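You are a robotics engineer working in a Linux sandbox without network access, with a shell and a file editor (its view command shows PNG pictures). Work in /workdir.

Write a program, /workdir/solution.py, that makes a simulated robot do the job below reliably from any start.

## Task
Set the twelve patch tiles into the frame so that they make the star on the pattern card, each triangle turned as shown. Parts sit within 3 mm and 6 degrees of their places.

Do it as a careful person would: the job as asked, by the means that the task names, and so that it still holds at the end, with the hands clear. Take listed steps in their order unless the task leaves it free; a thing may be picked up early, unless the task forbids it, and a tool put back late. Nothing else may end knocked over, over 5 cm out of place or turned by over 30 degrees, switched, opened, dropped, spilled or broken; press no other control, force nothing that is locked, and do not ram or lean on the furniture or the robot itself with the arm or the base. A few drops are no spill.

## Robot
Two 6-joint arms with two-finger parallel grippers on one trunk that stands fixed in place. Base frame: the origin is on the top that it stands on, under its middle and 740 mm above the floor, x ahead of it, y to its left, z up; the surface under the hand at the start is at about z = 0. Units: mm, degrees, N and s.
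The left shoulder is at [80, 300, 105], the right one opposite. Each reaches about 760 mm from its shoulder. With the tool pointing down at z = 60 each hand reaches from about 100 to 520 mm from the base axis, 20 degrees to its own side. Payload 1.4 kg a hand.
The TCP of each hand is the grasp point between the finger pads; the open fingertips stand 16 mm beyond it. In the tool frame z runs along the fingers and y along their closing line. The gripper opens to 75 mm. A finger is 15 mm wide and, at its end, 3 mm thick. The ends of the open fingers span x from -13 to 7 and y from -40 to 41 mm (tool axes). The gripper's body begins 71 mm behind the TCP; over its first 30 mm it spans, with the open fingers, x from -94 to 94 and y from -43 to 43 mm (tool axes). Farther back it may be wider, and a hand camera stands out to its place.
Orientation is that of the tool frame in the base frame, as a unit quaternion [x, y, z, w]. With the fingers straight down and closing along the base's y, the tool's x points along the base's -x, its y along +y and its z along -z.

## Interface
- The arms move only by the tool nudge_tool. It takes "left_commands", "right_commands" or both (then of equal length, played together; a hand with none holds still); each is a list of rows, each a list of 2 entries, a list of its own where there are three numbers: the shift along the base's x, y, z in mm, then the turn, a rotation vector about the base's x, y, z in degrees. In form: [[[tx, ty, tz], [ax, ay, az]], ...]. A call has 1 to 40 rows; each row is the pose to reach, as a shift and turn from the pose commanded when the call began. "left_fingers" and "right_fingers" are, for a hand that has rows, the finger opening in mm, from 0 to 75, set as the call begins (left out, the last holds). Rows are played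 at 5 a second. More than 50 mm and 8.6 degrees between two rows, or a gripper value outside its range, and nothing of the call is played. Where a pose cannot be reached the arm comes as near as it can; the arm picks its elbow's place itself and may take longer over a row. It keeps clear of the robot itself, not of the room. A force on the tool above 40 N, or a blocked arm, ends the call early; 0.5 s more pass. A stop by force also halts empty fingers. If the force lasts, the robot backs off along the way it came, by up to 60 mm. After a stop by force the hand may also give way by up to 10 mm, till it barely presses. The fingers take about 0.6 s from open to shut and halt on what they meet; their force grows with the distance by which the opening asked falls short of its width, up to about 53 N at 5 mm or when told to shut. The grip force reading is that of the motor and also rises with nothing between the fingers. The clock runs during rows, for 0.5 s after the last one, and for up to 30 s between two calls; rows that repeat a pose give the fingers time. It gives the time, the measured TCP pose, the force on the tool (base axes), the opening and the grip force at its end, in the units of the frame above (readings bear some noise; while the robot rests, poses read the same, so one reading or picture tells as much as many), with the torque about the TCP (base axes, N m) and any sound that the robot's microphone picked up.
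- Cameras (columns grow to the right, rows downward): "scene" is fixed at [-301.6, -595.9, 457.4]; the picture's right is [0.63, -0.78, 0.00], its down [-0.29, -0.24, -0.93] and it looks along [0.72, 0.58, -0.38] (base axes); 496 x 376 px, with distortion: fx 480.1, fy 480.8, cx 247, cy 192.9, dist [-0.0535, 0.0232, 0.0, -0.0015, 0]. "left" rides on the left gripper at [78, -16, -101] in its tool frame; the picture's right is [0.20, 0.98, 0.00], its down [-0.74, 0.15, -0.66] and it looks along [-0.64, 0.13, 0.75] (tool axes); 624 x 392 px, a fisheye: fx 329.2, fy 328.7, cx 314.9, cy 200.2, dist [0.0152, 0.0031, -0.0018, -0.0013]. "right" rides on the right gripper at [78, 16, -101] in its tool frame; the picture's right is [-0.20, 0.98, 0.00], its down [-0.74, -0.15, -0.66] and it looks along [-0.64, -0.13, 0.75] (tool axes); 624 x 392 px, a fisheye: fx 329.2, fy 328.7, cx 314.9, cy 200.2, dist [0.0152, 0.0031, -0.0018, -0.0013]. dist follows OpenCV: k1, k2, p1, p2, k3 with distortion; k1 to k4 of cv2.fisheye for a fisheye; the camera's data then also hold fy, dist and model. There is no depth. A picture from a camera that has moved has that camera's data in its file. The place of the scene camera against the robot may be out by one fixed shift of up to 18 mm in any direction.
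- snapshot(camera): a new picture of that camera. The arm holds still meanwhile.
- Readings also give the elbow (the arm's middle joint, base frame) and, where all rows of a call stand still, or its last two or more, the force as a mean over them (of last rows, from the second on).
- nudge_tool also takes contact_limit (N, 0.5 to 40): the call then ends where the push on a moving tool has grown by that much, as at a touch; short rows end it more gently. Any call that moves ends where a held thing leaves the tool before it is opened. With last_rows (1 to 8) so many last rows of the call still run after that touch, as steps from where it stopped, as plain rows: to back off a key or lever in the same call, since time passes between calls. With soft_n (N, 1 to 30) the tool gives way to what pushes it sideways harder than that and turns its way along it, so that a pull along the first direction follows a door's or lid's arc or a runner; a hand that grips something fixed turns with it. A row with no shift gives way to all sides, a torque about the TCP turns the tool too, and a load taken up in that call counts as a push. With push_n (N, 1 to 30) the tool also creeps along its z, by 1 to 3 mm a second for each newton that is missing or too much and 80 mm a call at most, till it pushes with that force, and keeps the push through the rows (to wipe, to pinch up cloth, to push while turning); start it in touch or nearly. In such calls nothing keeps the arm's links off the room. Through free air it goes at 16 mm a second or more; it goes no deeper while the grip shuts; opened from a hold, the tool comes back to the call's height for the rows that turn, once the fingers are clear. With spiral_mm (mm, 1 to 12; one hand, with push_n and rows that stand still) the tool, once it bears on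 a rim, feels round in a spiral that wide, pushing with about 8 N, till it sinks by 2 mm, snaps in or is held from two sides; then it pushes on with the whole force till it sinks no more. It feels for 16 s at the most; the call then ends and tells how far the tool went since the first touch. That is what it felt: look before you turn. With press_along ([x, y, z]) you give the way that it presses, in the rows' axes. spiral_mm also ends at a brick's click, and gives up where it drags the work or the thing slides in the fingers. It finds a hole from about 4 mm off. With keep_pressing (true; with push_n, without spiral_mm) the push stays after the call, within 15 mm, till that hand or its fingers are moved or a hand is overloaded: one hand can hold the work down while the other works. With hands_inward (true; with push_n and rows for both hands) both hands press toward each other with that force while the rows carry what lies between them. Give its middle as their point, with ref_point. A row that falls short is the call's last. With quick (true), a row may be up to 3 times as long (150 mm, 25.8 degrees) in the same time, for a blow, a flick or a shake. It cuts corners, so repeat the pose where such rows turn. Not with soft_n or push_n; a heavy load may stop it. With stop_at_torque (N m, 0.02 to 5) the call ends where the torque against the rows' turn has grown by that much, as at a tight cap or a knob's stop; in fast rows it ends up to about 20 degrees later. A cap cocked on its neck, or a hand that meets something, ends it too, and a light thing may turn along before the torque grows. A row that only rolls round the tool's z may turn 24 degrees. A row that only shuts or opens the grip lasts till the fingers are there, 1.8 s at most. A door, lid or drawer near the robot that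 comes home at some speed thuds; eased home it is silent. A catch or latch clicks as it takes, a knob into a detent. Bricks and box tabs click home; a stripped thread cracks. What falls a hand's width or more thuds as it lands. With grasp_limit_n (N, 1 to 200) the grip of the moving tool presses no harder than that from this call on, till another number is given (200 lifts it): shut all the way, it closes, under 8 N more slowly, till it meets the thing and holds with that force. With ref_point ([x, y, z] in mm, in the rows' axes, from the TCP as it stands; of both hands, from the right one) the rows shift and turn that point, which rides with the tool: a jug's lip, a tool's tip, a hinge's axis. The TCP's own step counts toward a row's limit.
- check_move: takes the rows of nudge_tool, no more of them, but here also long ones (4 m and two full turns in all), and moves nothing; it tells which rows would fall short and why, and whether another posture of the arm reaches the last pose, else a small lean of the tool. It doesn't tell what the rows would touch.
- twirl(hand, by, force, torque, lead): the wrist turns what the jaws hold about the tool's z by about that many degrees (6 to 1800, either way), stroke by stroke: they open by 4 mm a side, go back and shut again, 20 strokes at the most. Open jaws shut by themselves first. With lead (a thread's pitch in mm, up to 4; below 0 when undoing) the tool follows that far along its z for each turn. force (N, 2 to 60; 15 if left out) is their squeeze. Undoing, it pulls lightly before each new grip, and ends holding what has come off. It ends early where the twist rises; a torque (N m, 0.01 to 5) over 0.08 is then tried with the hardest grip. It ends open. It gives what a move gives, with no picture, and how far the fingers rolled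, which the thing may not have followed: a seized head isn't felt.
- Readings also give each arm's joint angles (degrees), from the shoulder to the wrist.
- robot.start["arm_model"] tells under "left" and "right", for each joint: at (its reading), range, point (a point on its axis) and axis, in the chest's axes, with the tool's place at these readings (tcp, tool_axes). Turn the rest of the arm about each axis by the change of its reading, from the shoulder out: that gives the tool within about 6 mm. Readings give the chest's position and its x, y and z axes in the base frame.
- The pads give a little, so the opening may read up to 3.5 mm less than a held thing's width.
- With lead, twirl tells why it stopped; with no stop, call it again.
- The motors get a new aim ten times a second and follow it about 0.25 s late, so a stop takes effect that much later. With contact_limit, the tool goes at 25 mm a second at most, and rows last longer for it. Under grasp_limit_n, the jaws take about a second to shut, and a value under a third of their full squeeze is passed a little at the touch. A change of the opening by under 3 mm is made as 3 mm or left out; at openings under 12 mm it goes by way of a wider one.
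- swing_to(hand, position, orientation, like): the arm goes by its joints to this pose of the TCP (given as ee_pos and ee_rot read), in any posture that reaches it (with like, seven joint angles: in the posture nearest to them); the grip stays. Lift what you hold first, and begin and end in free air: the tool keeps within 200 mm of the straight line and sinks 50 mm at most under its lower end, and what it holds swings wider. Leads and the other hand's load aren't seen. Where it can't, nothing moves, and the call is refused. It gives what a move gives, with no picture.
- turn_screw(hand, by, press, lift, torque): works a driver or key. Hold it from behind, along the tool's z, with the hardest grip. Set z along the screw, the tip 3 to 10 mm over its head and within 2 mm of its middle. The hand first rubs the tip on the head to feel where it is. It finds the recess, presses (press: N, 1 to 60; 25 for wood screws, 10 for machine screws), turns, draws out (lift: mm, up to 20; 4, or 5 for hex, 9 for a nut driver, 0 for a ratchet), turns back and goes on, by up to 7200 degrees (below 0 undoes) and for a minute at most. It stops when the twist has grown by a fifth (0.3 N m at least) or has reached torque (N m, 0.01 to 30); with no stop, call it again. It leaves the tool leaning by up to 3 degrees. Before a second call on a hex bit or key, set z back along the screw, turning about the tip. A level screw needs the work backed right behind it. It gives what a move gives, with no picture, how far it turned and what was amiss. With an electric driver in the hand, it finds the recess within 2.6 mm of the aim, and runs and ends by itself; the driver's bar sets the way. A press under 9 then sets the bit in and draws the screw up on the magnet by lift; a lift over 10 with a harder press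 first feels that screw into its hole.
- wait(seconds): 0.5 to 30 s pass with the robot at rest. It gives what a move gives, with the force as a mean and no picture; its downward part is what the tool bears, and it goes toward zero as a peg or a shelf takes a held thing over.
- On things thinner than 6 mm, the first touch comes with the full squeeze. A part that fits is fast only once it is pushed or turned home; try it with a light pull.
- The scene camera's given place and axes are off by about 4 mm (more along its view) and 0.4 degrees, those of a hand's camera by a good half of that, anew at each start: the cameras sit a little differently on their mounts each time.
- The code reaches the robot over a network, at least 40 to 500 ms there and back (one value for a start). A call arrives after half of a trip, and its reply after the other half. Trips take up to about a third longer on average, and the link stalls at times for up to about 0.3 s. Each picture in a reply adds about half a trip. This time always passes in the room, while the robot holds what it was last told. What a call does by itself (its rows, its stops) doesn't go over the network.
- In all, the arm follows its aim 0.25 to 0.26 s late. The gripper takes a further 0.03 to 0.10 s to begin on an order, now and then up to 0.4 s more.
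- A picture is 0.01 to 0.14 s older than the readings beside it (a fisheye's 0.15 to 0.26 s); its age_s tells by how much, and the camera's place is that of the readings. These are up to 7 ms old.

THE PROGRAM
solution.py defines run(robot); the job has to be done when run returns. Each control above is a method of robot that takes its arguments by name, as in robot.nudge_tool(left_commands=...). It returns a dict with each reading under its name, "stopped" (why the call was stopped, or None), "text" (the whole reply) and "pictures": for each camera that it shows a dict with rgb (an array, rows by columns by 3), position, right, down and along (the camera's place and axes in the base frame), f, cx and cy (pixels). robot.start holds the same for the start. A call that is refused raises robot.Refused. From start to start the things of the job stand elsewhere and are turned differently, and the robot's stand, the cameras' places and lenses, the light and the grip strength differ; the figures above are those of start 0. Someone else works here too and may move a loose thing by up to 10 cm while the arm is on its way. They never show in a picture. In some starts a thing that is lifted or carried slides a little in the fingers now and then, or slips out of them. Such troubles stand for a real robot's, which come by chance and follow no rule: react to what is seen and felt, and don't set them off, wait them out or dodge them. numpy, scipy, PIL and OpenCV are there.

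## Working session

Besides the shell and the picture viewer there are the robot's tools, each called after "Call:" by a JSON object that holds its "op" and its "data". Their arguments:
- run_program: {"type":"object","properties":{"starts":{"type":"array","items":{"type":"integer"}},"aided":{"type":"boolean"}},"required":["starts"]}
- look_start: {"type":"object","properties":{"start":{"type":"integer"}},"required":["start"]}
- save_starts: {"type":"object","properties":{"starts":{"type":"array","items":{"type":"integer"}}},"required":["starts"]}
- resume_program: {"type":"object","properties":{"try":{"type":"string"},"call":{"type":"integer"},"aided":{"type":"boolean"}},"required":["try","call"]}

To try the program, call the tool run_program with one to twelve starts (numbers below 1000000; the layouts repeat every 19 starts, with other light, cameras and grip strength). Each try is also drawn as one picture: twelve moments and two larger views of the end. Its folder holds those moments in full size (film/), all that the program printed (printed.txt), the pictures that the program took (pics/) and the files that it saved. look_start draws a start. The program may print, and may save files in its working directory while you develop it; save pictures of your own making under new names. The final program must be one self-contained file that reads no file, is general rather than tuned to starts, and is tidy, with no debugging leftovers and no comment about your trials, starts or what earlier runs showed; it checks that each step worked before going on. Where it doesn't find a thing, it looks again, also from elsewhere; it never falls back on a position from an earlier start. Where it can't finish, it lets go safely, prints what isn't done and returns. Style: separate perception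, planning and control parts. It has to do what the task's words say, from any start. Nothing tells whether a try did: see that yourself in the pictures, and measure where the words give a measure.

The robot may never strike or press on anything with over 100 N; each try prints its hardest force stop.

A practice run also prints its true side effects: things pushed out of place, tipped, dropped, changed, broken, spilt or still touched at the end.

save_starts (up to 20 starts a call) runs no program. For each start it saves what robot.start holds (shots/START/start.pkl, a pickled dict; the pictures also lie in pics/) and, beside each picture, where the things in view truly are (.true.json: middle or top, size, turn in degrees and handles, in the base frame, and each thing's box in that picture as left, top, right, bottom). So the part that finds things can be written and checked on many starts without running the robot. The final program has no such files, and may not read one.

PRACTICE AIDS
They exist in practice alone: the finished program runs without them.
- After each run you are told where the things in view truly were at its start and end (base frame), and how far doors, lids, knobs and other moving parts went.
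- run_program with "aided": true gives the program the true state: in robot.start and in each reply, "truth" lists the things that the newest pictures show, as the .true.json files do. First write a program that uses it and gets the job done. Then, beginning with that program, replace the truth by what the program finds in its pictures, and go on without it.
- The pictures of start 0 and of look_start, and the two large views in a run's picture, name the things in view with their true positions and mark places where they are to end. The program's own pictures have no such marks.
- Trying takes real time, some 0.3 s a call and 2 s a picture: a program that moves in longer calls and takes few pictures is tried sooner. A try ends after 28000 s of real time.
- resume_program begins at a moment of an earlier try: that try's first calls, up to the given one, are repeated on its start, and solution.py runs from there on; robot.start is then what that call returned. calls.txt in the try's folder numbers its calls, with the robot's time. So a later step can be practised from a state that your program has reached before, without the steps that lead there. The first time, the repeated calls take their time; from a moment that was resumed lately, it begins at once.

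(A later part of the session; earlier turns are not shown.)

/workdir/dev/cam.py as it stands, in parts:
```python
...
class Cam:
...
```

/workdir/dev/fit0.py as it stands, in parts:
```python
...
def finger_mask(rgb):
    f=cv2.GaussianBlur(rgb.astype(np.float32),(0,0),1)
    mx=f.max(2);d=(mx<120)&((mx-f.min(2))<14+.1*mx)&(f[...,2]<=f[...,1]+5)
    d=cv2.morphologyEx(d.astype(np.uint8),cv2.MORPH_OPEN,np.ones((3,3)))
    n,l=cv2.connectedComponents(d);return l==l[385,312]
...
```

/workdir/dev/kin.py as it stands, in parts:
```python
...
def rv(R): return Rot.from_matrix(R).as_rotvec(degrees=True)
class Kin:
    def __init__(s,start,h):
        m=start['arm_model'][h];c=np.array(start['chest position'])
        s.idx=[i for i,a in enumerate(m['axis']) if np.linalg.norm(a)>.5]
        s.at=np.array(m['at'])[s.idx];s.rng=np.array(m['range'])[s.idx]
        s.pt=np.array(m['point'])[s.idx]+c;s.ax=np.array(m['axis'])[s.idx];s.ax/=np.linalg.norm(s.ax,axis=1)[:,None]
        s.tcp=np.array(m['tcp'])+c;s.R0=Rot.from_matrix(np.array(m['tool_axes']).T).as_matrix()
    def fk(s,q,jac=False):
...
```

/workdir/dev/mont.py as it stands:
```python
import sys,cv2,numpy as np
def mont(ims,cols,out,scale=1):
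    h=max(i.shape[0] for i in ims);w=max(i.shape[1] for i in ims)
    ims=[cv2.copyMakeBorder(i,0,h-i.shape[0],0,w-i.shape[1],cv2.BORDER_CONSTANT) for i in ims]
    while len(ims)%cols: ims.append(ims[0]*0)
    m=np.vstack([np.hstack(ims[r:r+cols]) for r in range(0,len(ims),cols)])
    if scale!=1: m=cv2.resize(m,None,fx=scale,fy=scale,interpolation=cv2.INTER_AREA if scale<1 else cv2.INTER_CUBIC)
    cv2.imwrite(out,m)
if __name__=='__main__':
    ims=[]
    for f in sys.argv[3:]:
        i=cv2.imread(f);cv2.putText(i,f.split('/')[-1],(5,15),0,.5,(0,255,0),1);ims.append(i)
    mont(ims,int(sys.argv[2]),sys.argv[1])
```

```bash
mkdir -p /workdir/src && cd /workdir/src && cat > a_geometry.py <<'E'
"""Sets twelve patch tiles into their frame as the pattern card shows.

Parts: geometry and kinematics, perception, planning, control, and the job.
Lengths are in mm, angles in degrees and forces in N.
"""
import itertools
from dataclasses import dataclass, field

import cv2
import numpy as np
from scipy.optimize import linear_sum_assignment
from scipy.spatial.transform import Rotation

# =============================================================================
# Geometry and kinematics
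# =============================================================================

BOARD_Z = 8.0           # top of the work board
TILE = 45.0             # side of a tile
TILE_HEIGHT = 19.0
PRINT = 44.5            # side of the printed square on a tile
FRAME = 260.0           # side of the frame
PITCH = 60.0            # from pocket to pocket
POCKET = 46.5           # side of a pocket
RIM = 16.0              # top of the frame above its foot
FLOOR = 10.0            # floor of a pocket above the frame's foot
FINGER_TIP = 16.0       # fingertips beyond the TCP

X, Y, Z = np.eye(3)
SIDES = np.array([X, Y, -X, -Y])
TOOL_DOWN = np.diag([-1.0, 1.0, -1.0])
CORNERS = [(i, j) for i in (0, 3) for j in (0, 3)]
CELLS = [c for c in itertools.product(range(4), repeat=2) if c not in CORNERS]


def turn(vector):
    """Rotation matrices for rotation vectors."""
    vector = np.asarray(vector, float)
    matrix = Rotation.from_rotvec(vector.reshape(-1, 3), degrees=True).as_matrix()
    return matrix.reshape(vector.shape[:-1] + (3, 3))


def turn_vector(matrix):
    """Rotation vectors for rotation matrices."""
    vector = Rotation.from_matrix(matrix.reshape(-1, 3, 3)).as_rotvec(degrees=True)
    return vector.reshape(matrix.shape[:-2] + (3,))


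def wrap(angle, period=360.0):
    return (angle + period / 2) % period - period / 2


def norm(vectors):
    return np.linalg.norm(vectors, axis=-1)


def unit(vectors):
    return vectors / np.maximum(norm(vectors), 1e-9)[..., None]


class Pose:
    """A rigid transform: position p and rotation matrix R."""

    def __init__(self, p=(0, 0, 0), R=np.eye(3)):
        self.p, self.R = np.array(p, float), np.array(R, float)

    @staticmethod
    def level(p, yaw):
        return Pose(p, turn(yaw * Z))

    def __matmul__(self, other):
        return Pose(self.place(other.p), self.R @ other.R)

    def inverse(self):
        return Pose(-self.p @ self.R, self.R.T)

    def place(self, points):
        """From this pose's own axes to the outer ones."""
        return np.asarray(points) @ self.R.T + self.p

    def local(self, points):
        """From the outer axes to this pose's own."""
        return (np.asarray(points) - self.p) @ self.R

    def shifted(self, shift):
        return Pose(self.p + shift, self.R)

    def moved(self, twist):
        """Shifted by twist[:3] and turned about its own origin by twist[3:]."""
        return Pose(self.p + twist[:3], turn(twist[3:]) @ self.R)

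    def minus(self, other):
        """The twist that moves `other` here."""
        return np.r_[self.p - other.p, turn_vector(self.R @ other.R.T)]

    @property
    def yaw(self):
        return np.degrees(np.arctan2(self.R[1, 0] - self.R[0, 1], self.R[0, 0] + self.R[1, 1]))

    @property
    def tilt(self):
        return np.degrees(np.arccos(np.clip(self.R[2, 2], -1, 1)))


def cell_centre(cell, height=0.0):
    return np.array([(cell[0] - 1.5) * PITCH, (cell[1] - 1.5) * PITCH, height])


class Kinematics:
    """One arm's joints as the robot describes them; works on whole batches."""

    def __init__(self, start, side):
        model, chest = start["arm_model"][side], np.array(start["chest position"])
        self.used = norm(np.array(model["axis"])) > 0.5
        self.home = np.array(model["at"])[self.used]
        self.limits = np.array(model["range"])[self.used]
        self.points = np.array(model["point"])[self.used] + chest
        self.axes = unit(np.array(model["axis"])[self.used])
        self.tool = Pose(model["tcp"] + chest, turn(turn_vector(np.array(model["tool_axes"]).T)))

    def chain(self, q):
        """The tool's position and rotation, and each joint's point and axis."""
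        turns = turn((q - self.home)[..., None] * self.axes)
        R, shift = np.broadcast_to(np.eye(3), q.shape[:-1] + (3, 3)), np.zeros(q.shape[:-1] + (3,))
        points, axes = [], []
        for j, point in enumerate(self.points):
            points.append(R @ point + shift)
            axes.append(R @ self.axes[j])
            R = R @ turns[..., j, :, :]
            shift = points[-1] - R @ point
        return R @ self.tool.p + shift, R @ self.tool.R, np.stack(points, -2), np.stack(axes, -2)

    def pose(self, q):
        return Pose(*self.chain(q)[:2])

    @staticmethod
    def jacobian(p, points, axes):
        """Twist at p for each degree of each joint."""
        shifts = np.radians(np.cross(axes, p[..., None, :] - points))
        return np.concatenate([shifts, axes], -1).swapaxes(-1, -2)

    def solve(self, poses):
        """Joint angles for each pose; NaN where the arm is too short."""
        p, R = np.array([a.p for a in poses]), np.array([a.R for a in poses])
        q = np.tile(self.home, (len(poses), 1))
        weight = np.array([1, 1, 1, 3, 3, 3.0])
        for _ in range(30):
            at_p, at_R, points, axes = self.chain(q)
            miss = np.concatenate([p - at_p, turn_vector(R @ at_R.swapaxes(1, 2))], 1) * weight
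            if norm(miss).max() < 0.01:
                break
            J = self.jacobian(at_p, points, axes) * weight[:, None]
            Jt = J.swapaxes(1, 2)
            step = np.linalg.solve(Jt @ J + 0.01 * np.eye(6), Jt @ miss[..., None])[..., 0]
            q = q + step / np.maximum(np.abs(step).max(1, keepdims=True) / 20, 1)
        q[norm(miss) > 0.2] = np.nan
        return wrap(q)

    def margin(self, q):
        """How far the joints stay from their nearest end."""
        room = np.minimum(q - self.limits[:, 0], self.limits[:, 1] - q).min(-1)
        return np.where(np.isnan(room), -90.0, room)


E
cd /workdir/dev && python3 - <<'E'
import sys;sys.path.insert(0,'../src')
import pickle,numpy as np,cv2
from fit0 import finger_mask
from cam import *
# mean finger masks and tips over the starts
for h in('left','right'):
    acc=0
    for i in range(19):
        s=pickle.load(open(f'../shots/{i}/start.pkl','rb'))
        p=s['pictures'][h];c=Cam(p)
        m=finger_mask(p['rgb']);acc=acc+m/19
        R=Rot.from_quat(s[h+'_ee_rot']).as_matrix()
        if i<4:print(h,((c.p-s[h+'_ee_pos'])@R).round(2),(R.T@c.R).round(3).T.tolist())
    cv2.imwrite(f'/tmp/{h}.png',(acc*255).astype(np.uint8))
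cv2.imwrite('/tmp/m0.png',cv2.resize(np.vstack([cv2.imread('/tmp/left.png'),cv2.imread('/tmp/right.png')]),None,fx=1.5,fy=1.5))
E
```

```text
left [  78.16  -16.39 -100.48] [[0.202, 0.979, -0.001], [-0.738, 0.152, -0.657], [-0.644, 0.133, 0.754]]
left [ 78.43 -15.94 -99.95] [[0.204, 0.979, -0.002], [-0.739, 0.153, -0.656], [-0.642, 0.135, 0.755]]
left [  78.33  -15.94 -100.01] [[0.202, 0.979, -0.002], [-0.739, 0.151, -0.656], [-0.642, 0.134, 0.755]]
left [  78.04  -16.85 -100.17] [[0.203, 0.979, -0.002], [-0.737, 0.152, -0.658], [-0.644, 0.135, 0.753]]
right [  78.87   16.79 -100.41] [[-0.203, 0.979, -0.002], [-0.738, -0.154, -0.657], [-0.644, -0.132, 0.754]]
right [  78.36   14.89 -100.51] [[-0.2, 0.98, -0.0], [-0.739, -0.151, -0.656], [-0.643, -0.131, 0.755]]
right [  77.56   15.09 -100.52] [[-0.202, 0.979, -0.001], [-0.74, -0.153, -0.655], [-0.642, -0.132, 0.755]]
right [  77.47   16.92 -100.68] [[-0.203, 0.979, 0.0], [-0.738, -0.153, -0.657], [-0.643, -0.134, 0.754]]
```

View /tmp/m0.png

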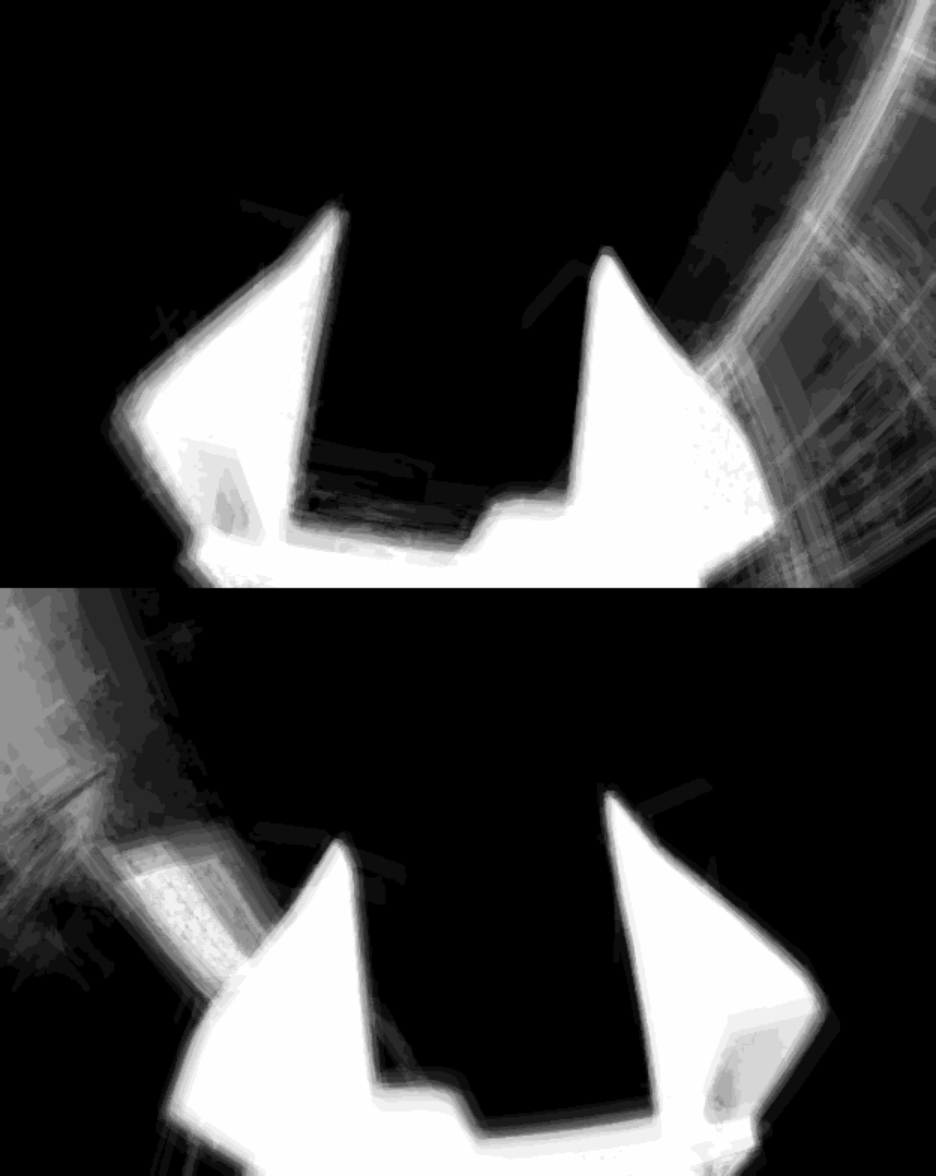

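```bash
cd /workdir/dev && python3 - <<'E'
import pickle,numpy as np,cv2
from cam import *
np.set_printoptions(suppress=True,linewidth=200,precision=2)
L=pickle.load(open('../runs/004_start0/log.pkl','rb'))
st=L[0]['o']
for e in L:
    if e['kind']!='snap':continue
    h=e['h'];s=e['last'];c=Cam(e['o']['pictures'][h]);R=Rot.from_quat(s[h+'_ee_rot']).as_matrix()
    k=Kin(st,h);p2,R2=k.fk(np.array(s[h+'_joint angles'])[k.idx])
    print(h,((c.p-s[h+'_ee_pos'])@R).round(2),rv(R.T@c.R),'fk-read',p2-s[h+'_ee_pos'],rv(R2@R.T),((c.p-p2)@R2))
E
```

```text
left [ 78.27 -16.86 -99.71] [-34.45 -28.04  74.69] fk-read [ 0.18  0.03 -0.43] [ 0.01 -0.01  0.01] [  78.43  -16.85 -100.16]
left [  78.14  -16.11 -100.12] [-34.41 -28.01  74.71] fk-read [-0.02  0.47 -0.23] [0.01 0.02 0.03] [  78.16  -16.52 -100.34]
left [ 78.21 -16.07 -99.82] [-34.39 -28.02  74.75] fk-read [-0.11  0.33 -0.28] [-0.04 -0.01  0.04] [  78.1   -16.42 -100.1 ]
left [  78.11  -15.98 -100.33] [-34.38 -27.91  74.76] fk-read [ 0.05  0.16 -0.39] [-0.    0.08  0.  ] [  78.14  -16.22 -100.63]
left [ 78.34 -16.31 -99.93] [-34.45 -28.05  74.78] fk-read [-0.23  0.17  0.01] [-0.01 -0.05 -0.17] [ 77.97 -16.71 -99.98]
left [  78.21  -16.29 -100.05] [-34.31 -27.93  74.67] fk-read [-0.31  0.09  0.21] [-0.04  0.05 -0.04] [ 77.99 -16.43 -99.72]
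left [  78.31  -16.13 -100.1 ] [-34.39 -28.09  74.71] fk-read [ 0.04 -0.01  0.01] [-0.06 -0.1  -0.05] [  78.16  -16.31 -100.2 ]
left [  77.92  -16.28 -100.04] [-34.41 -27.94  74.76] fk-read [-0.1  -0.11  0.29] [-0.11 -0.02 -0.02] [ 77.9  -16.14 -99.89]
left [  78.44  -16.25 -100.13] [-34.37 -28.06  74.65] fk-read [ 0.05 -0.17  0.02] [-0.05 -0.08  0.1 ] [  78.34  -16.14 -100.11]
left [  77.96  -16.24 -100.02] [-34.43 -27.83  74.76] fk-read [-0.19 -0.07 -0.18] [ 0.01 -0.02 -0.05] [  78.09  -16.08 -100.17]
left [  78.18  -15.97 -100.08] [-34.38 -27.86  74.75] fk-read [ 0.19  0.06 -0.02] [-0.04 -0.07 -0.03] [  78.04  -16.09 -100.16]
left [  78.13  -16.23 -100.13] [-34.37 -27.87  74.75] fk-read [-0.11 -0.03  0.2 ] [ 0.   -0.06  0.01] [ 78.25 -16.03 -99.93]
left [ 78.39 -16.24 -99.74] [-34.41 -28.01  74.65] fk-read [-0.07 -0.23  0.03] [-0.15  0.03  0.03] [ 78.36 -16.16 -99.88]
left [  78.24  -16.39 -100.42] [-34.39 -28.01  74.69] fk-read [-0.14  0.13 -0.38] [ 0.03  0.06 -0.03] [  78.27  -16.5  -100.81]
left [  78.23  -16.01 -100.09] [-34.35 -27.91  74.68] fk-read [ 0.41 -0.24  0.1 ] [-0.06 -0.03  0.  ] [  78.32  -16.38 -100.07]
left [  78.1   -16.11 -100.01] [-34.35 -28.11  74.65] fk-read [-0.2  -0.18  0.1 ] [-0.07 -0.1  -0.07] [ 77.82 -16.49 -99.92]
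left [  78.05  -16.26 -100.17] [-34.43 -27.9   74.82] fk-read [0.45 0.18 0.07] [ 0.09 -0.01 -0.04] [  78.45  -16.41 -100.11]
left [  78.1   -16.07 -100.15] [-34.34 -27.91  74.76] fk-read [0.14 0.03 0.2 ] [-0.07  0.04 -0.01] [ 78.11 -16.34 -99.95]
left [  78.15  -16.07 -100.13] [-34.47 -27.97  74.74] fk-read [0.04 0.02 0.13] [ 0.02 -0.1  -0.04] [  78.03  -16.1  -100.15]
right [  78.91   17.23 -100.67] [-29.55 -36.24  96.74] fk-read [ 0.07 -0.01  0.35] [-0.03 -0.02  0.05] [  78.93   17.25 -100.36]
right [  78.97   17.09 -100.43] [-29.56 -36.31  96.77] fk-read [-0.11  0.09 -0.24] [-0.03 -0.01  0.13] [  78.81   17.12 -100.69]
right [  79.04   17.15 -100.38] [-29.6  -36.26  96.78] fk-read [ 0.04  0.23 -0.32] [-0.01  0.01  0.02] [  79.1    16.92 -100.68]
right [ 78.69  16.92 -99.98] [-29.65 -36.22  96.79] fk-read [-0.37 -0.13 -0.72] [-0.07  0.02  0.12] [  78.46   17.04 -100.75]
right [  79.28   16.51 -100.34] [-29.55 -36.23  96.76] fk-read [ 0.26 -0.15  0.09] [-0.01  0.01 -0.01] [  79.57   16.45 -100.2 ]
right [  77.21   16.6  -100.24] [-29.51 -36.2   96.76] fk-read [ 0.18 -0.03  0.02] [-0.06  0.05  0.05] [  77.29   16.93 -100.13]
right [  77.04   16.18 -100.44] [-29.45 -36.31  96.88] fk-read [-0.12 -0.05 -0.17] [-0.04  0.07 -0.03] [  77.06   16.17 -100.6 ]
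right [  78.79   17.07 -100.36] [-29.62 -36.2   96.79] fk-read [ 0.24 -0.18 -0.08] [ 0.03 -0.03  0.06] [  78.97   17.38 -100.47]
right [  78.29   17.48 -100.44] [-29.56 -36.27  96.93] fk-read [ 0.03 -0.25 -0.07] [-0.06  0.03 -0.1 ] [  78.39   17.52 -100.46]
right [  78.21   17.19 -100.53] [-29.59 -36.28  96.84] fk-read [ 0.11  0.03 -0.09] [ 0.03 -0.01 -0.01] [  78.28   17.24 -100.66]
right [  77.85   17.17 -100.52] [-29.48 -36.36  96.74] fk-read [ 0.01 -0.03 -0.31] [-0.14 -0.04  0.1 ] [  77.89   17.18 -100.73]
right [  79.4    16.51 -100.43] [-29.58 -36.14  96.81] fk-read [ 0.27 -0.18 -0.3 ] [-0.02  0.03  0.04] [  79.71   16.4  -100.73]
right [  76.97   16.21 -100.39] [-29.51 -36.28  96.73] fk-read [ 0.18 -0.09 -0.37] [-0.04  0.02  0.07] [  76.83   16.49 -100.71]
right [  79.07   16.28 -100.8 ] [-29.49 -36.17  96.88] fk-read [-0.13 -0.12 -0.15] [-0.01  0.05  0.05] [  79.07   16.47 -100.91]
right [  78.76   17.59 -100.46] [-29.59 -36.28  96.89] fk-read [-0.03  0.06 -0.19] [-0.02 -0.03 -0.11] [  78.74   17.33 -100.69]
right [  77.89   17.31 -100.46] [-29.51 -36.23  96.82] fk-read [ 0.38 -0.06  0.09] [-0.05  0.03 -0.02] [  78.29   17.46 -100.32]
right [  77.23   16.81 -100.47] [-29.5  -36.35  96.8 ] fk-read [-0.24  0.23 -0.01] [-0.02  0.    0.  ] [  77.51   16.61 -100.5 ]
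right [  77.79   17.04 -100.65] [-29.57 -36.23  96.84] fk-read [ 0.34 -0.11  0.24] [-0.    0.03 -0.06] [  77.87   17.38 -100.37]
right [  78.58   17.28 -100.64] [-29.59 -36.33  96.8 ] fk-read [ 0.29  0.02 -0.22] [-0.04 -0.04  0.02] [  78.81   17.27 -100.91]
```

```bash
cd /workdir/dev && python3 - <<'E'
import pickle,numpy as np,cv2
out=[]
for h in('left','right'):
    a=np.median([pickle.load(open(f'../shots/{i}/start.pkl','rb'))['pictures'][h]['rgb'] for i in range(19)],0)
    a=(255*(a/255)**.6).astype(np.uint8)[120:,70:570,::-1]
    a=cv2.resize(a,None,fx=3,fy=3,interpolation=cv2.INTER_CUBIC)
    for u in range(100,570,50):cv2.line(a,((u-70)*3+1,0),((u-70)*3+1,816),(0,255,0),1);cv2.putText(a,str(u),((u-70)*3+3,12),0,.5,(0,0,255))
    for v in range(150,392,50):cv2.line(a,(0,(v-120)*3+1),(1500,(v-120)*3+1),(0,255,0),1);cv2.putText(a,str(v),(0,(v-120)*3-2),0,.5,(0,0,255))
    out.append(a)
cv2.imwrite('/tmp/m0.png',np.vstack(out))
E
```

```text
(no output)
```

View /tmp/m0.png

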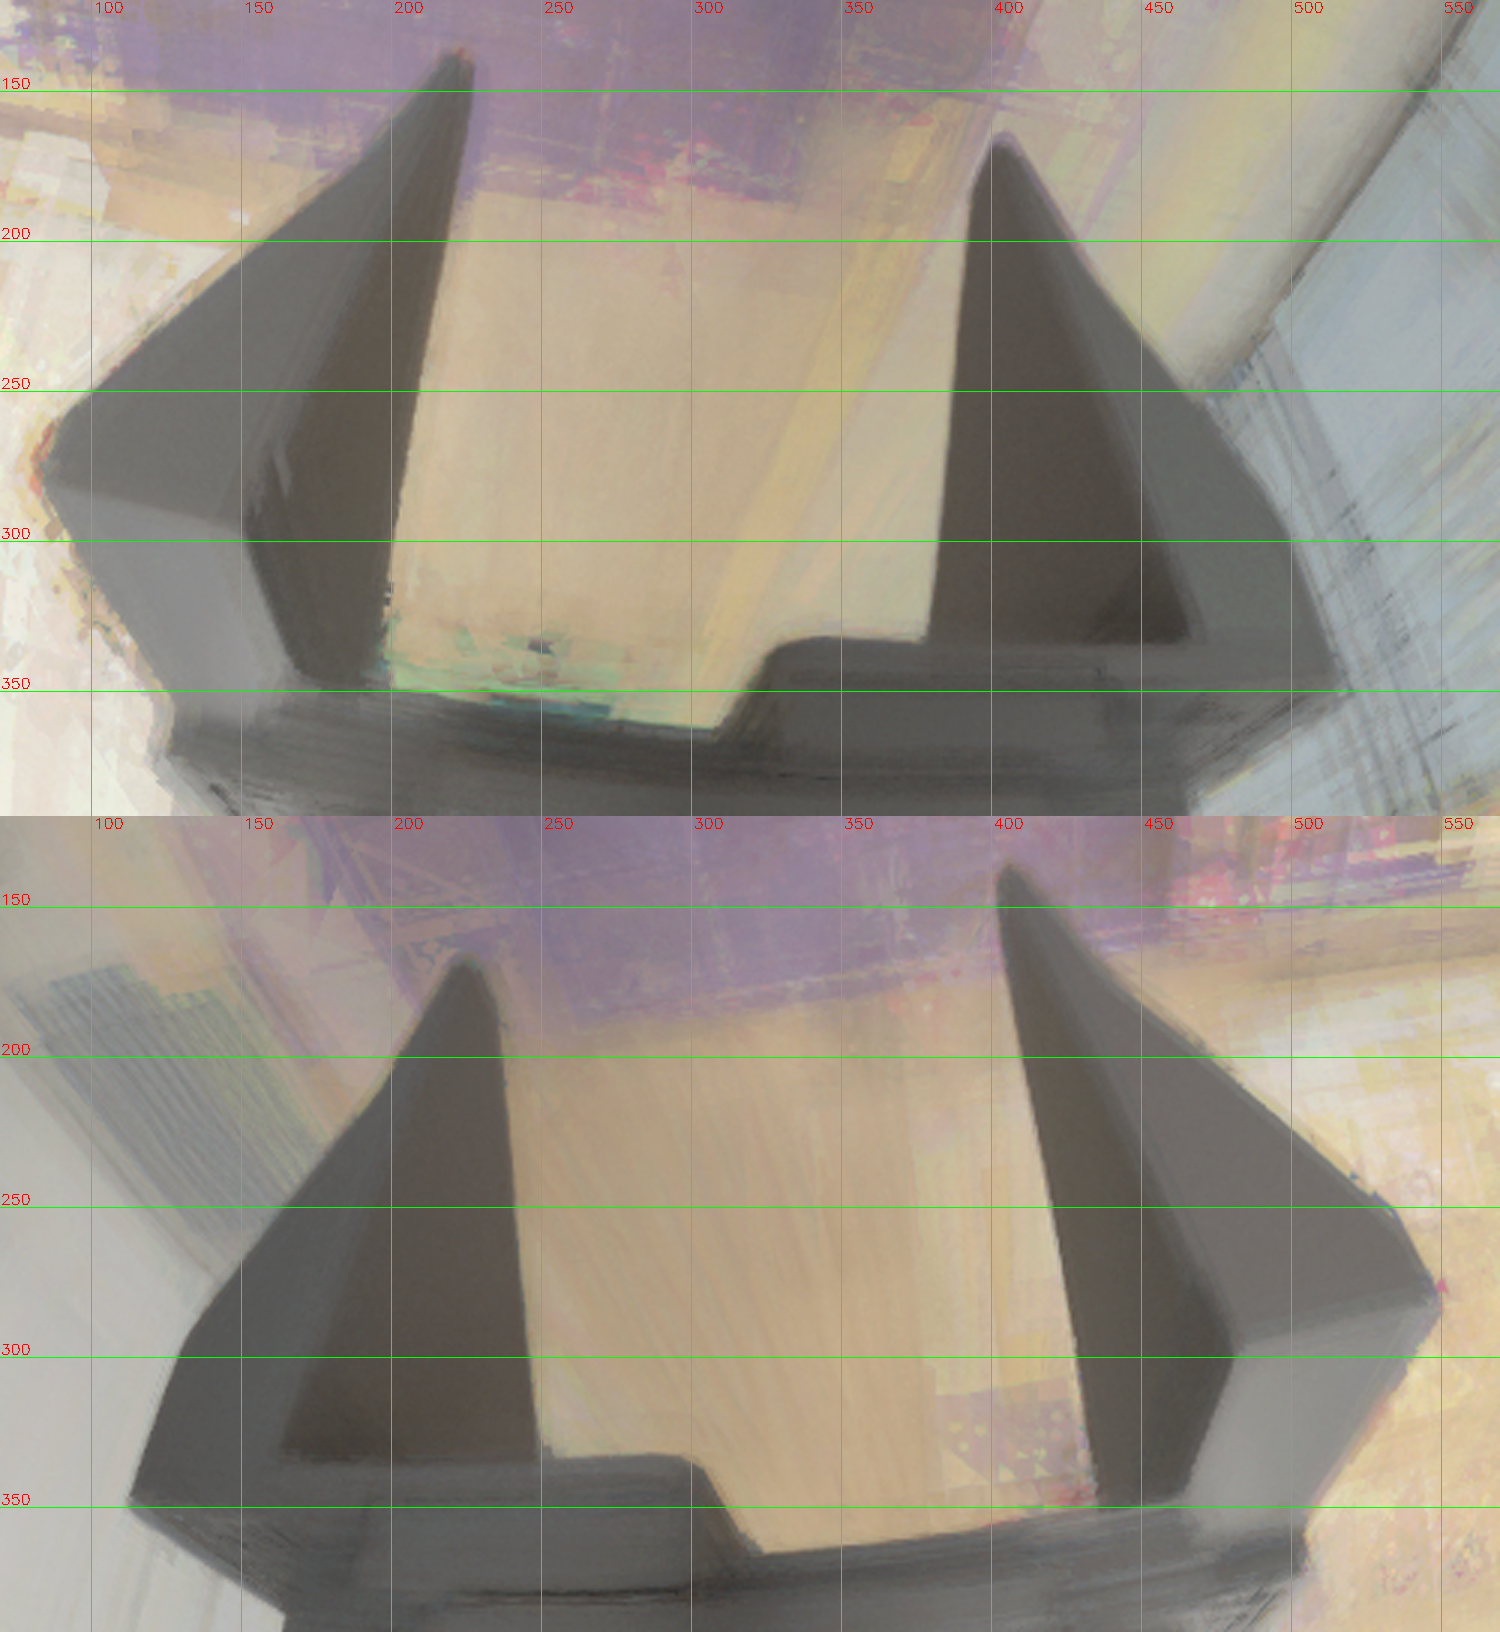

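```bash
cd /workdir/src && cat > b_view.py <<'E'
# =============================================================================
# Perception: pictures and edge fitting
# =============================================================================

# Outline of the two open fingers in the left tool's axes; the right hand is its mirror image.
FINGER_OUTLINES = (
    (-1, [(0, -38, 16), (-3, -37.5, 15), (-22, -37.5, -70), (0, -37.5, -80), (8, -55, -80),
          (24, -52, -55), (23, -52, -48), (8, -44, -12)]),
    (1, [(0, 38, 16), (-6, 37.5, 13), (-22, 37.5, -70), (0, 37.5, -80), (26, 55, -80),
         (26, 55, -66), (22, 53, -48), (10, 45, -18)]),
)
BODY_ROW = 0.83         # below this share of its height a hand picture shows the gripper's body

# Colour differences that rise across the different kinds of edge.
BRIGHTER = np.array([1, 1, 1]) / 3
BLUER = np.array([-1.0, 0, 1])
REDDER = np.array([1.0, -1, 0])
YELLOWER = np.array([0, 1.0, -1])


def sample(image, pixels):
    """Bilinear values of an image at pixel positions of any shape."""
    flat = pixels.reshape(-1, 2).astype(np.float32)
    grid = np.resize(flat, (len(flat) // 1024 + 1, 1024, 2))
    values = cv2.remap(image, grid, None, cv2.INTER_LINEAR, borderMode=cv2.BORDER_REPLICATE)
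    channels = image.shape[2:]
    return values.reshape((-1,) + channels)[:len(flat)].reshape(pixels.shape[:-1] + channels)


class View:
    """A picture of a hand's fisheye camera, and which of its pixels the gripper hides."""

    def __init__(self, picture, mount, opening):
        self.rgb = picture["rgb"].astype(np.float32)
        self.focal = np.array([picture["f"], picture["fy"]])
        self.centre = np.array([picture["cx"], picture["cy"]])
        self.bend = np.r_[np.array(picture["dist"])[::-1], 1.0]
        self.size = np.array(self.rgb.shape[1::-1])
        self.hidden = self._gripper_mask(mount, opening)

    def _gripper_mask(self, mount, opening):
        mask = np.zeros(self.rgb.shape[:2], np.uint8)
        mirror = np.array([1, -np.sign(mount.p[1]), 1])
        steps = np.linspace(0, 1, 6)[:, None, None]
        for side, outline in FINGER_OUTLINES:
            corners = (np.array(outline) - side * Y * (75 - opening) / 2) * mirror
            points = (corners + steps * (np.roll(corners, -1, 0) - corners)).swapaxes(0, 1)
            cv2.fillPoly(mask, [self.project(mount.local(points.reshape(-1, 3))).astype(np.int32)], 1)
        columns = (self.size[0] * np.array([0.15, 0.85])).astype(int)
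        mask[int(BODY_ROW * self.size[1]):, columns[0]:columns[1]] = 1
        mask = cv2.dilate(mask, cv2.getStructuringElement(cv2.MORPH_ELLIPSE, (11, 11)))
        mask[:2] = mask[-2:] = mask[:, :2] = mask[:, -2:] = 1
        return mask

    def project(self, points):
        """Pixels of points given in the camera's axes."""
        radius = np.maximum(norm(points[..., :2]), 1e-9)
        angle = np.minimum(np.arctan2(radius, points[..., 2]), 1.5)
        bent = angle * np.polyval(self.bend, angle ** 2)
        return points[..., :2] * (bent / radius)[..., None] * self.focal + self.centre

    def rays(self, pixels):
        """Unit rays of pixels, in the camera's axes."""
        flat = (np.asarray(pixels, float) - self.centre) / self.focal
        angle = bent = np.maximum(norm(flat), 1e-9)
        for _ in range(4):
            angle = bent / np.polyval(self.bend, angle ** 2)
        return np.concatenate([flat * (np.sin(angle) / bent)[..., None], np.cos(angle)[..., None]], -1)

    def shows(self, pixels):
        return sample(self.hidden, pixels) == 0


@dataclass
class Edges:
    """Points on a thing's edges, in its own axes."""
    points: np.ndarray
    along: np.ndarray       # the edge's direction
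    across: np.ndarray      # the way in which `rise` is expected
    rise: np.ndarray        # the colour difference that rises across the edge
    weight: np.ndarray

    @staticmethod
    def line(middle, along, half, count, across, rise, weight=1.0):
        points = middle + np.linspace(-half, half, count)[:, None] * along
        return Edges(points, *(np.tile(v, (count, 1)) for v in (along, across, rise)), np.full(count, weight))

    @staticmethod
    def join(parts):
        return Edges(*(np.concatenate(values) for values in zip(*(vars(p).values() for p in parts))))

    def where(self, chosen):
        return Edges(*(values[chosen] for values in vars(self).values()))

    def placed(self, pose):
        return Edges(pose.place(self.points), self.along @ pose.R.T, self.across @ pose.R.T, self.rise, self.weight)


def behind_tiles(points, eye, tiles):
    """Which points a tile hides from the eye."""
    hidden = np.zeros(len(points), bool)
    half = np.array([TILE, TILE, TILE_HEIGHT]) / 2 + 0.8
    for tile in tiles:
        start = tile.local(eye) + Z * TILE_HEIGHT / 2
        way = tile.local(points) + Z * TILE_HEIGHT / 2 - start
        way[np.abs(way) < 1e-9] = 1e-9
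        ends = np.stack([(-half - start) / way, (half - start) / way])
        enter, leave = ends.min(0).max(1), ends.max(0).min(1)
        hidden |= (enter < leave) & (enter < 1 - 6 / norm(way))
    return hidden


def find_edges(view, edges, reach):
    """Looks up to `reach` pixels to either side of edges given in the camera's axes.

    Returns the pixel found for each point, the normal in the picture, whether the
    point is in sight and whether an edge was found there.
    """
    pixels = view.project(edges.points)
    along = unit(view.project(edges.points + 0.5 * edges.along) - pixels)
    normal = np.stack([-along[:, 1], along[:, 0]], 1)
    normal *= np.sign(((view.project(edges.points + 0.5 * edges.across) - pixels) * normal).sum(1))[:, None]
    stride = 0.5 if reach < 10 else 1.0
    steps = np.arange(-reach - 1.5, reach + 1.51, stride)
    line = pixels[:, None] + steps[:, None] * normal[:, None]
    colours = sum(sample(view.rgb, line + k * along[:, None]) for k in (-1.5, 0, 1.5)) / 3
    value = (colours * edges.rise[:, None]).sum(2) / (colours.mean((1, 2))[:, None] + 15)
    shown = view.shows(line)
    slope = (value[:, 3:] - value[:, :-3]) * (shown[:, 3:] & shown[:, :-3])
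    offsets = (steps[3:] + steps[:-3]) / 2
    peak = (slope[:, 1:-1] >= slope[:, :-2]) & (slope[:, 1:-1] > slope[:, 2:])
    score = slope[:, 1:-1] * peak * np.exp(-0.5 * (offsets[1:-1] / reach) ** 2)
    best, rows = score.argmax(1) + 1, np.arange(len(pixels))
    before, top, after = slope[rows, best - 1], slope[rows, best], slope[rows, best + 1]
    offset = offsets[best] + stride * np.clip((after - before) / np.maximum(2 * (2 * top - before - after), 1e-6), -1, 1)
    in_sight = view.shows(pixels)
    return pixels + offset[:, None] * normal, normal, in_sight, in_sight & (score.max(1) > 0.03)


@dataclass
class Fit:
    """A thing's pose in the camera's axes, as its edges tell it."""
    pose: Pose
    information: np.ndarray     # of the edges alone, about a twist of the pose
    matched: int                # edge points that lie where the pose puts them
    share: float                # the same as a share of those in sight


def fit_edges(view, model, start, prior, covariance, reaches):
    """Fits a pose, in the camera's axes, to the picture, searching ever more narrowly.

    `model(pose, reach)` gives the edges to look for; `prior` and `covariance` tell
    where the thing is expected.
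    """
    pose, stiffness = start, np.linalg.inv(covariance)
    for reach in reaches:
        edges = model(pose, reach)
        target, normal, in_sight, found = find_edges(view, edges.placed(pose), reach)
        points, target, normal = edges.points[found], target[found], normal[found]
        if len(points) < 10:
            return Fit(pose, np.zeros((6, 6)), 0, 0.0)
        for scale in reach * np.array([0.6, 0.4, 0.25, 0.25]):
            at = pose.place(points)
            pixels = view.project(at)
            miss = ((pixels - target) * normal).sum(1)
            slope = np.stack([((view.project(at + 0.1 * axis) - pixels) * normal).sum(1) / 0.1 for axis in (X, Y, Z)], 1)
            J = np.hstack([slope, np.radians(np.cross(at - pose.p, slope))])
            weight = edges.weight[found] / (1 + (miss / scale) ** 2) / (1.5 * scale) ** 2
            information = (J.T * weight) @ J
            pull = (J.T * weight) @ miss + stiffness @ pose.minus(prior)
            pose = pose.moved(-np.linalg.solve(information + stiffness, pull))
    matched = int((np.abs(miss) < 1.0).sum())
    return Fit(pose, information, matched, matched / max(in_sight.sum(), 1))


def spread(axes, shifts, turns):
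    """Covariance of a twist with these deviations along and about the given axes."""
    both = np.kron(np.eye(2), axes)
    return (both * np.r_[shifts, turns] ** 2) @ both.T


E
cd /workdir/dev && cat > load.py <<'E'
import glob,pickle,numpy as np,cv2
from mont import mont
for _f in sorted(glob.glob('/workdir/src/[a-y]_*.py')): exec(compile(open(_f).read(),_f,'exec'))
np.set_printoptions(suppress=True,linewidth=200,precision=2)
def campose(pic): return Pose(pic['position'],Rotation.from_matrix(np.array([pic['right'],pic['down'],pic['along']]).T).as_matrix())
def toolpose(r,h): return Pose(r[h+'_ee_pos'],Rotation.from_quat(r[h+'_ee_rot']).as_matrix())
def dots(im,uv,col,sc=1,r=10):
    for a in np.reshape(uv,(-1,2)):
        if np.abs(a).max()<5000:cv2.circle(im,np.round(((a+.5)*sc-.5)*16).astype(int),r,col,-1,cv2.LINE_AA,4)
def sq(w,z=0,n=8):
    c=np.array([[-1,-1],[1,-1],[1,1],[-1,1.]])*w/2;t=np.linspace(0,1,n,endpoint=False)[:,None]
    P=np.vstack([c[i]*(1-t)+c[(i+1)%4]*t for i in range(4)]);return np.c_[P,np.full(len(P),z)]
def poly(im,uv,col,sc=1):
    cv2.polylines(im,[np.round(((uv+.5)*sc-.5)*16).astype(np.int32)],True,col,1,cv2.LINE_AA,4)
E
python3 - <<'E'
from load import *
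s=pickle.load(open('../shots/0/start.pkl','rb'))
M=toolpose(s,'left').inverse()@campose(s['pictures']['left'])
v=View(s['pictures']['left'],M,75)
for y,uv in[(-39,(223,136)),(-37.5,(228,142)),(-37.5,(197,347)),(-43,(193,168)),(-48,(150,205)),(-52,(93,255)),(-52,(82,278)),(-52,(127,358)),(-37.5,(152,297)),(39,(403,164)),(37.5,(394,183)),(37.5,(379,332)),(45,(440,220)),(52,(498,295)),(52,(518,350)),(37.5,(467,333))]:
    d=M.R@v.rays(uv);print(uv,M.p+d*(y-M.p[1])/d[1])
E
```

```text
(223, 136) [  9.37 -39.    10.04]
(228, 142) [  4.6  -37.5   13.64]
(197, 347) [-47.73 -37.5  -51.45]
(193, 168) [ 12.78 -43.   -17.33]
(150, 205) [ 17.4  -48.   -41.43]
(93, 255) [ 23.54 -52.   -64.62]
(82, 278) [ 23.33 -52.   -70.5 ]
(127, 358) [-15.87 -52.   -72.02]
(152, 297) [ 19.51 -37.5  -68.93]
(403, 164) [ 5.65 39.   18.52]
(394, 183) [-3.71 37.5  15.93]
(379, 332) [-44.89  37.5  -37.17]
(440, 220) [  8.01  45.   -18.57]
(498, 295) [ 13.9   52.   -55.08]
(518, 350) [ 14.12  52.   -73.47]
(467, 333) [ 12.38  37.5  -66.66]
```

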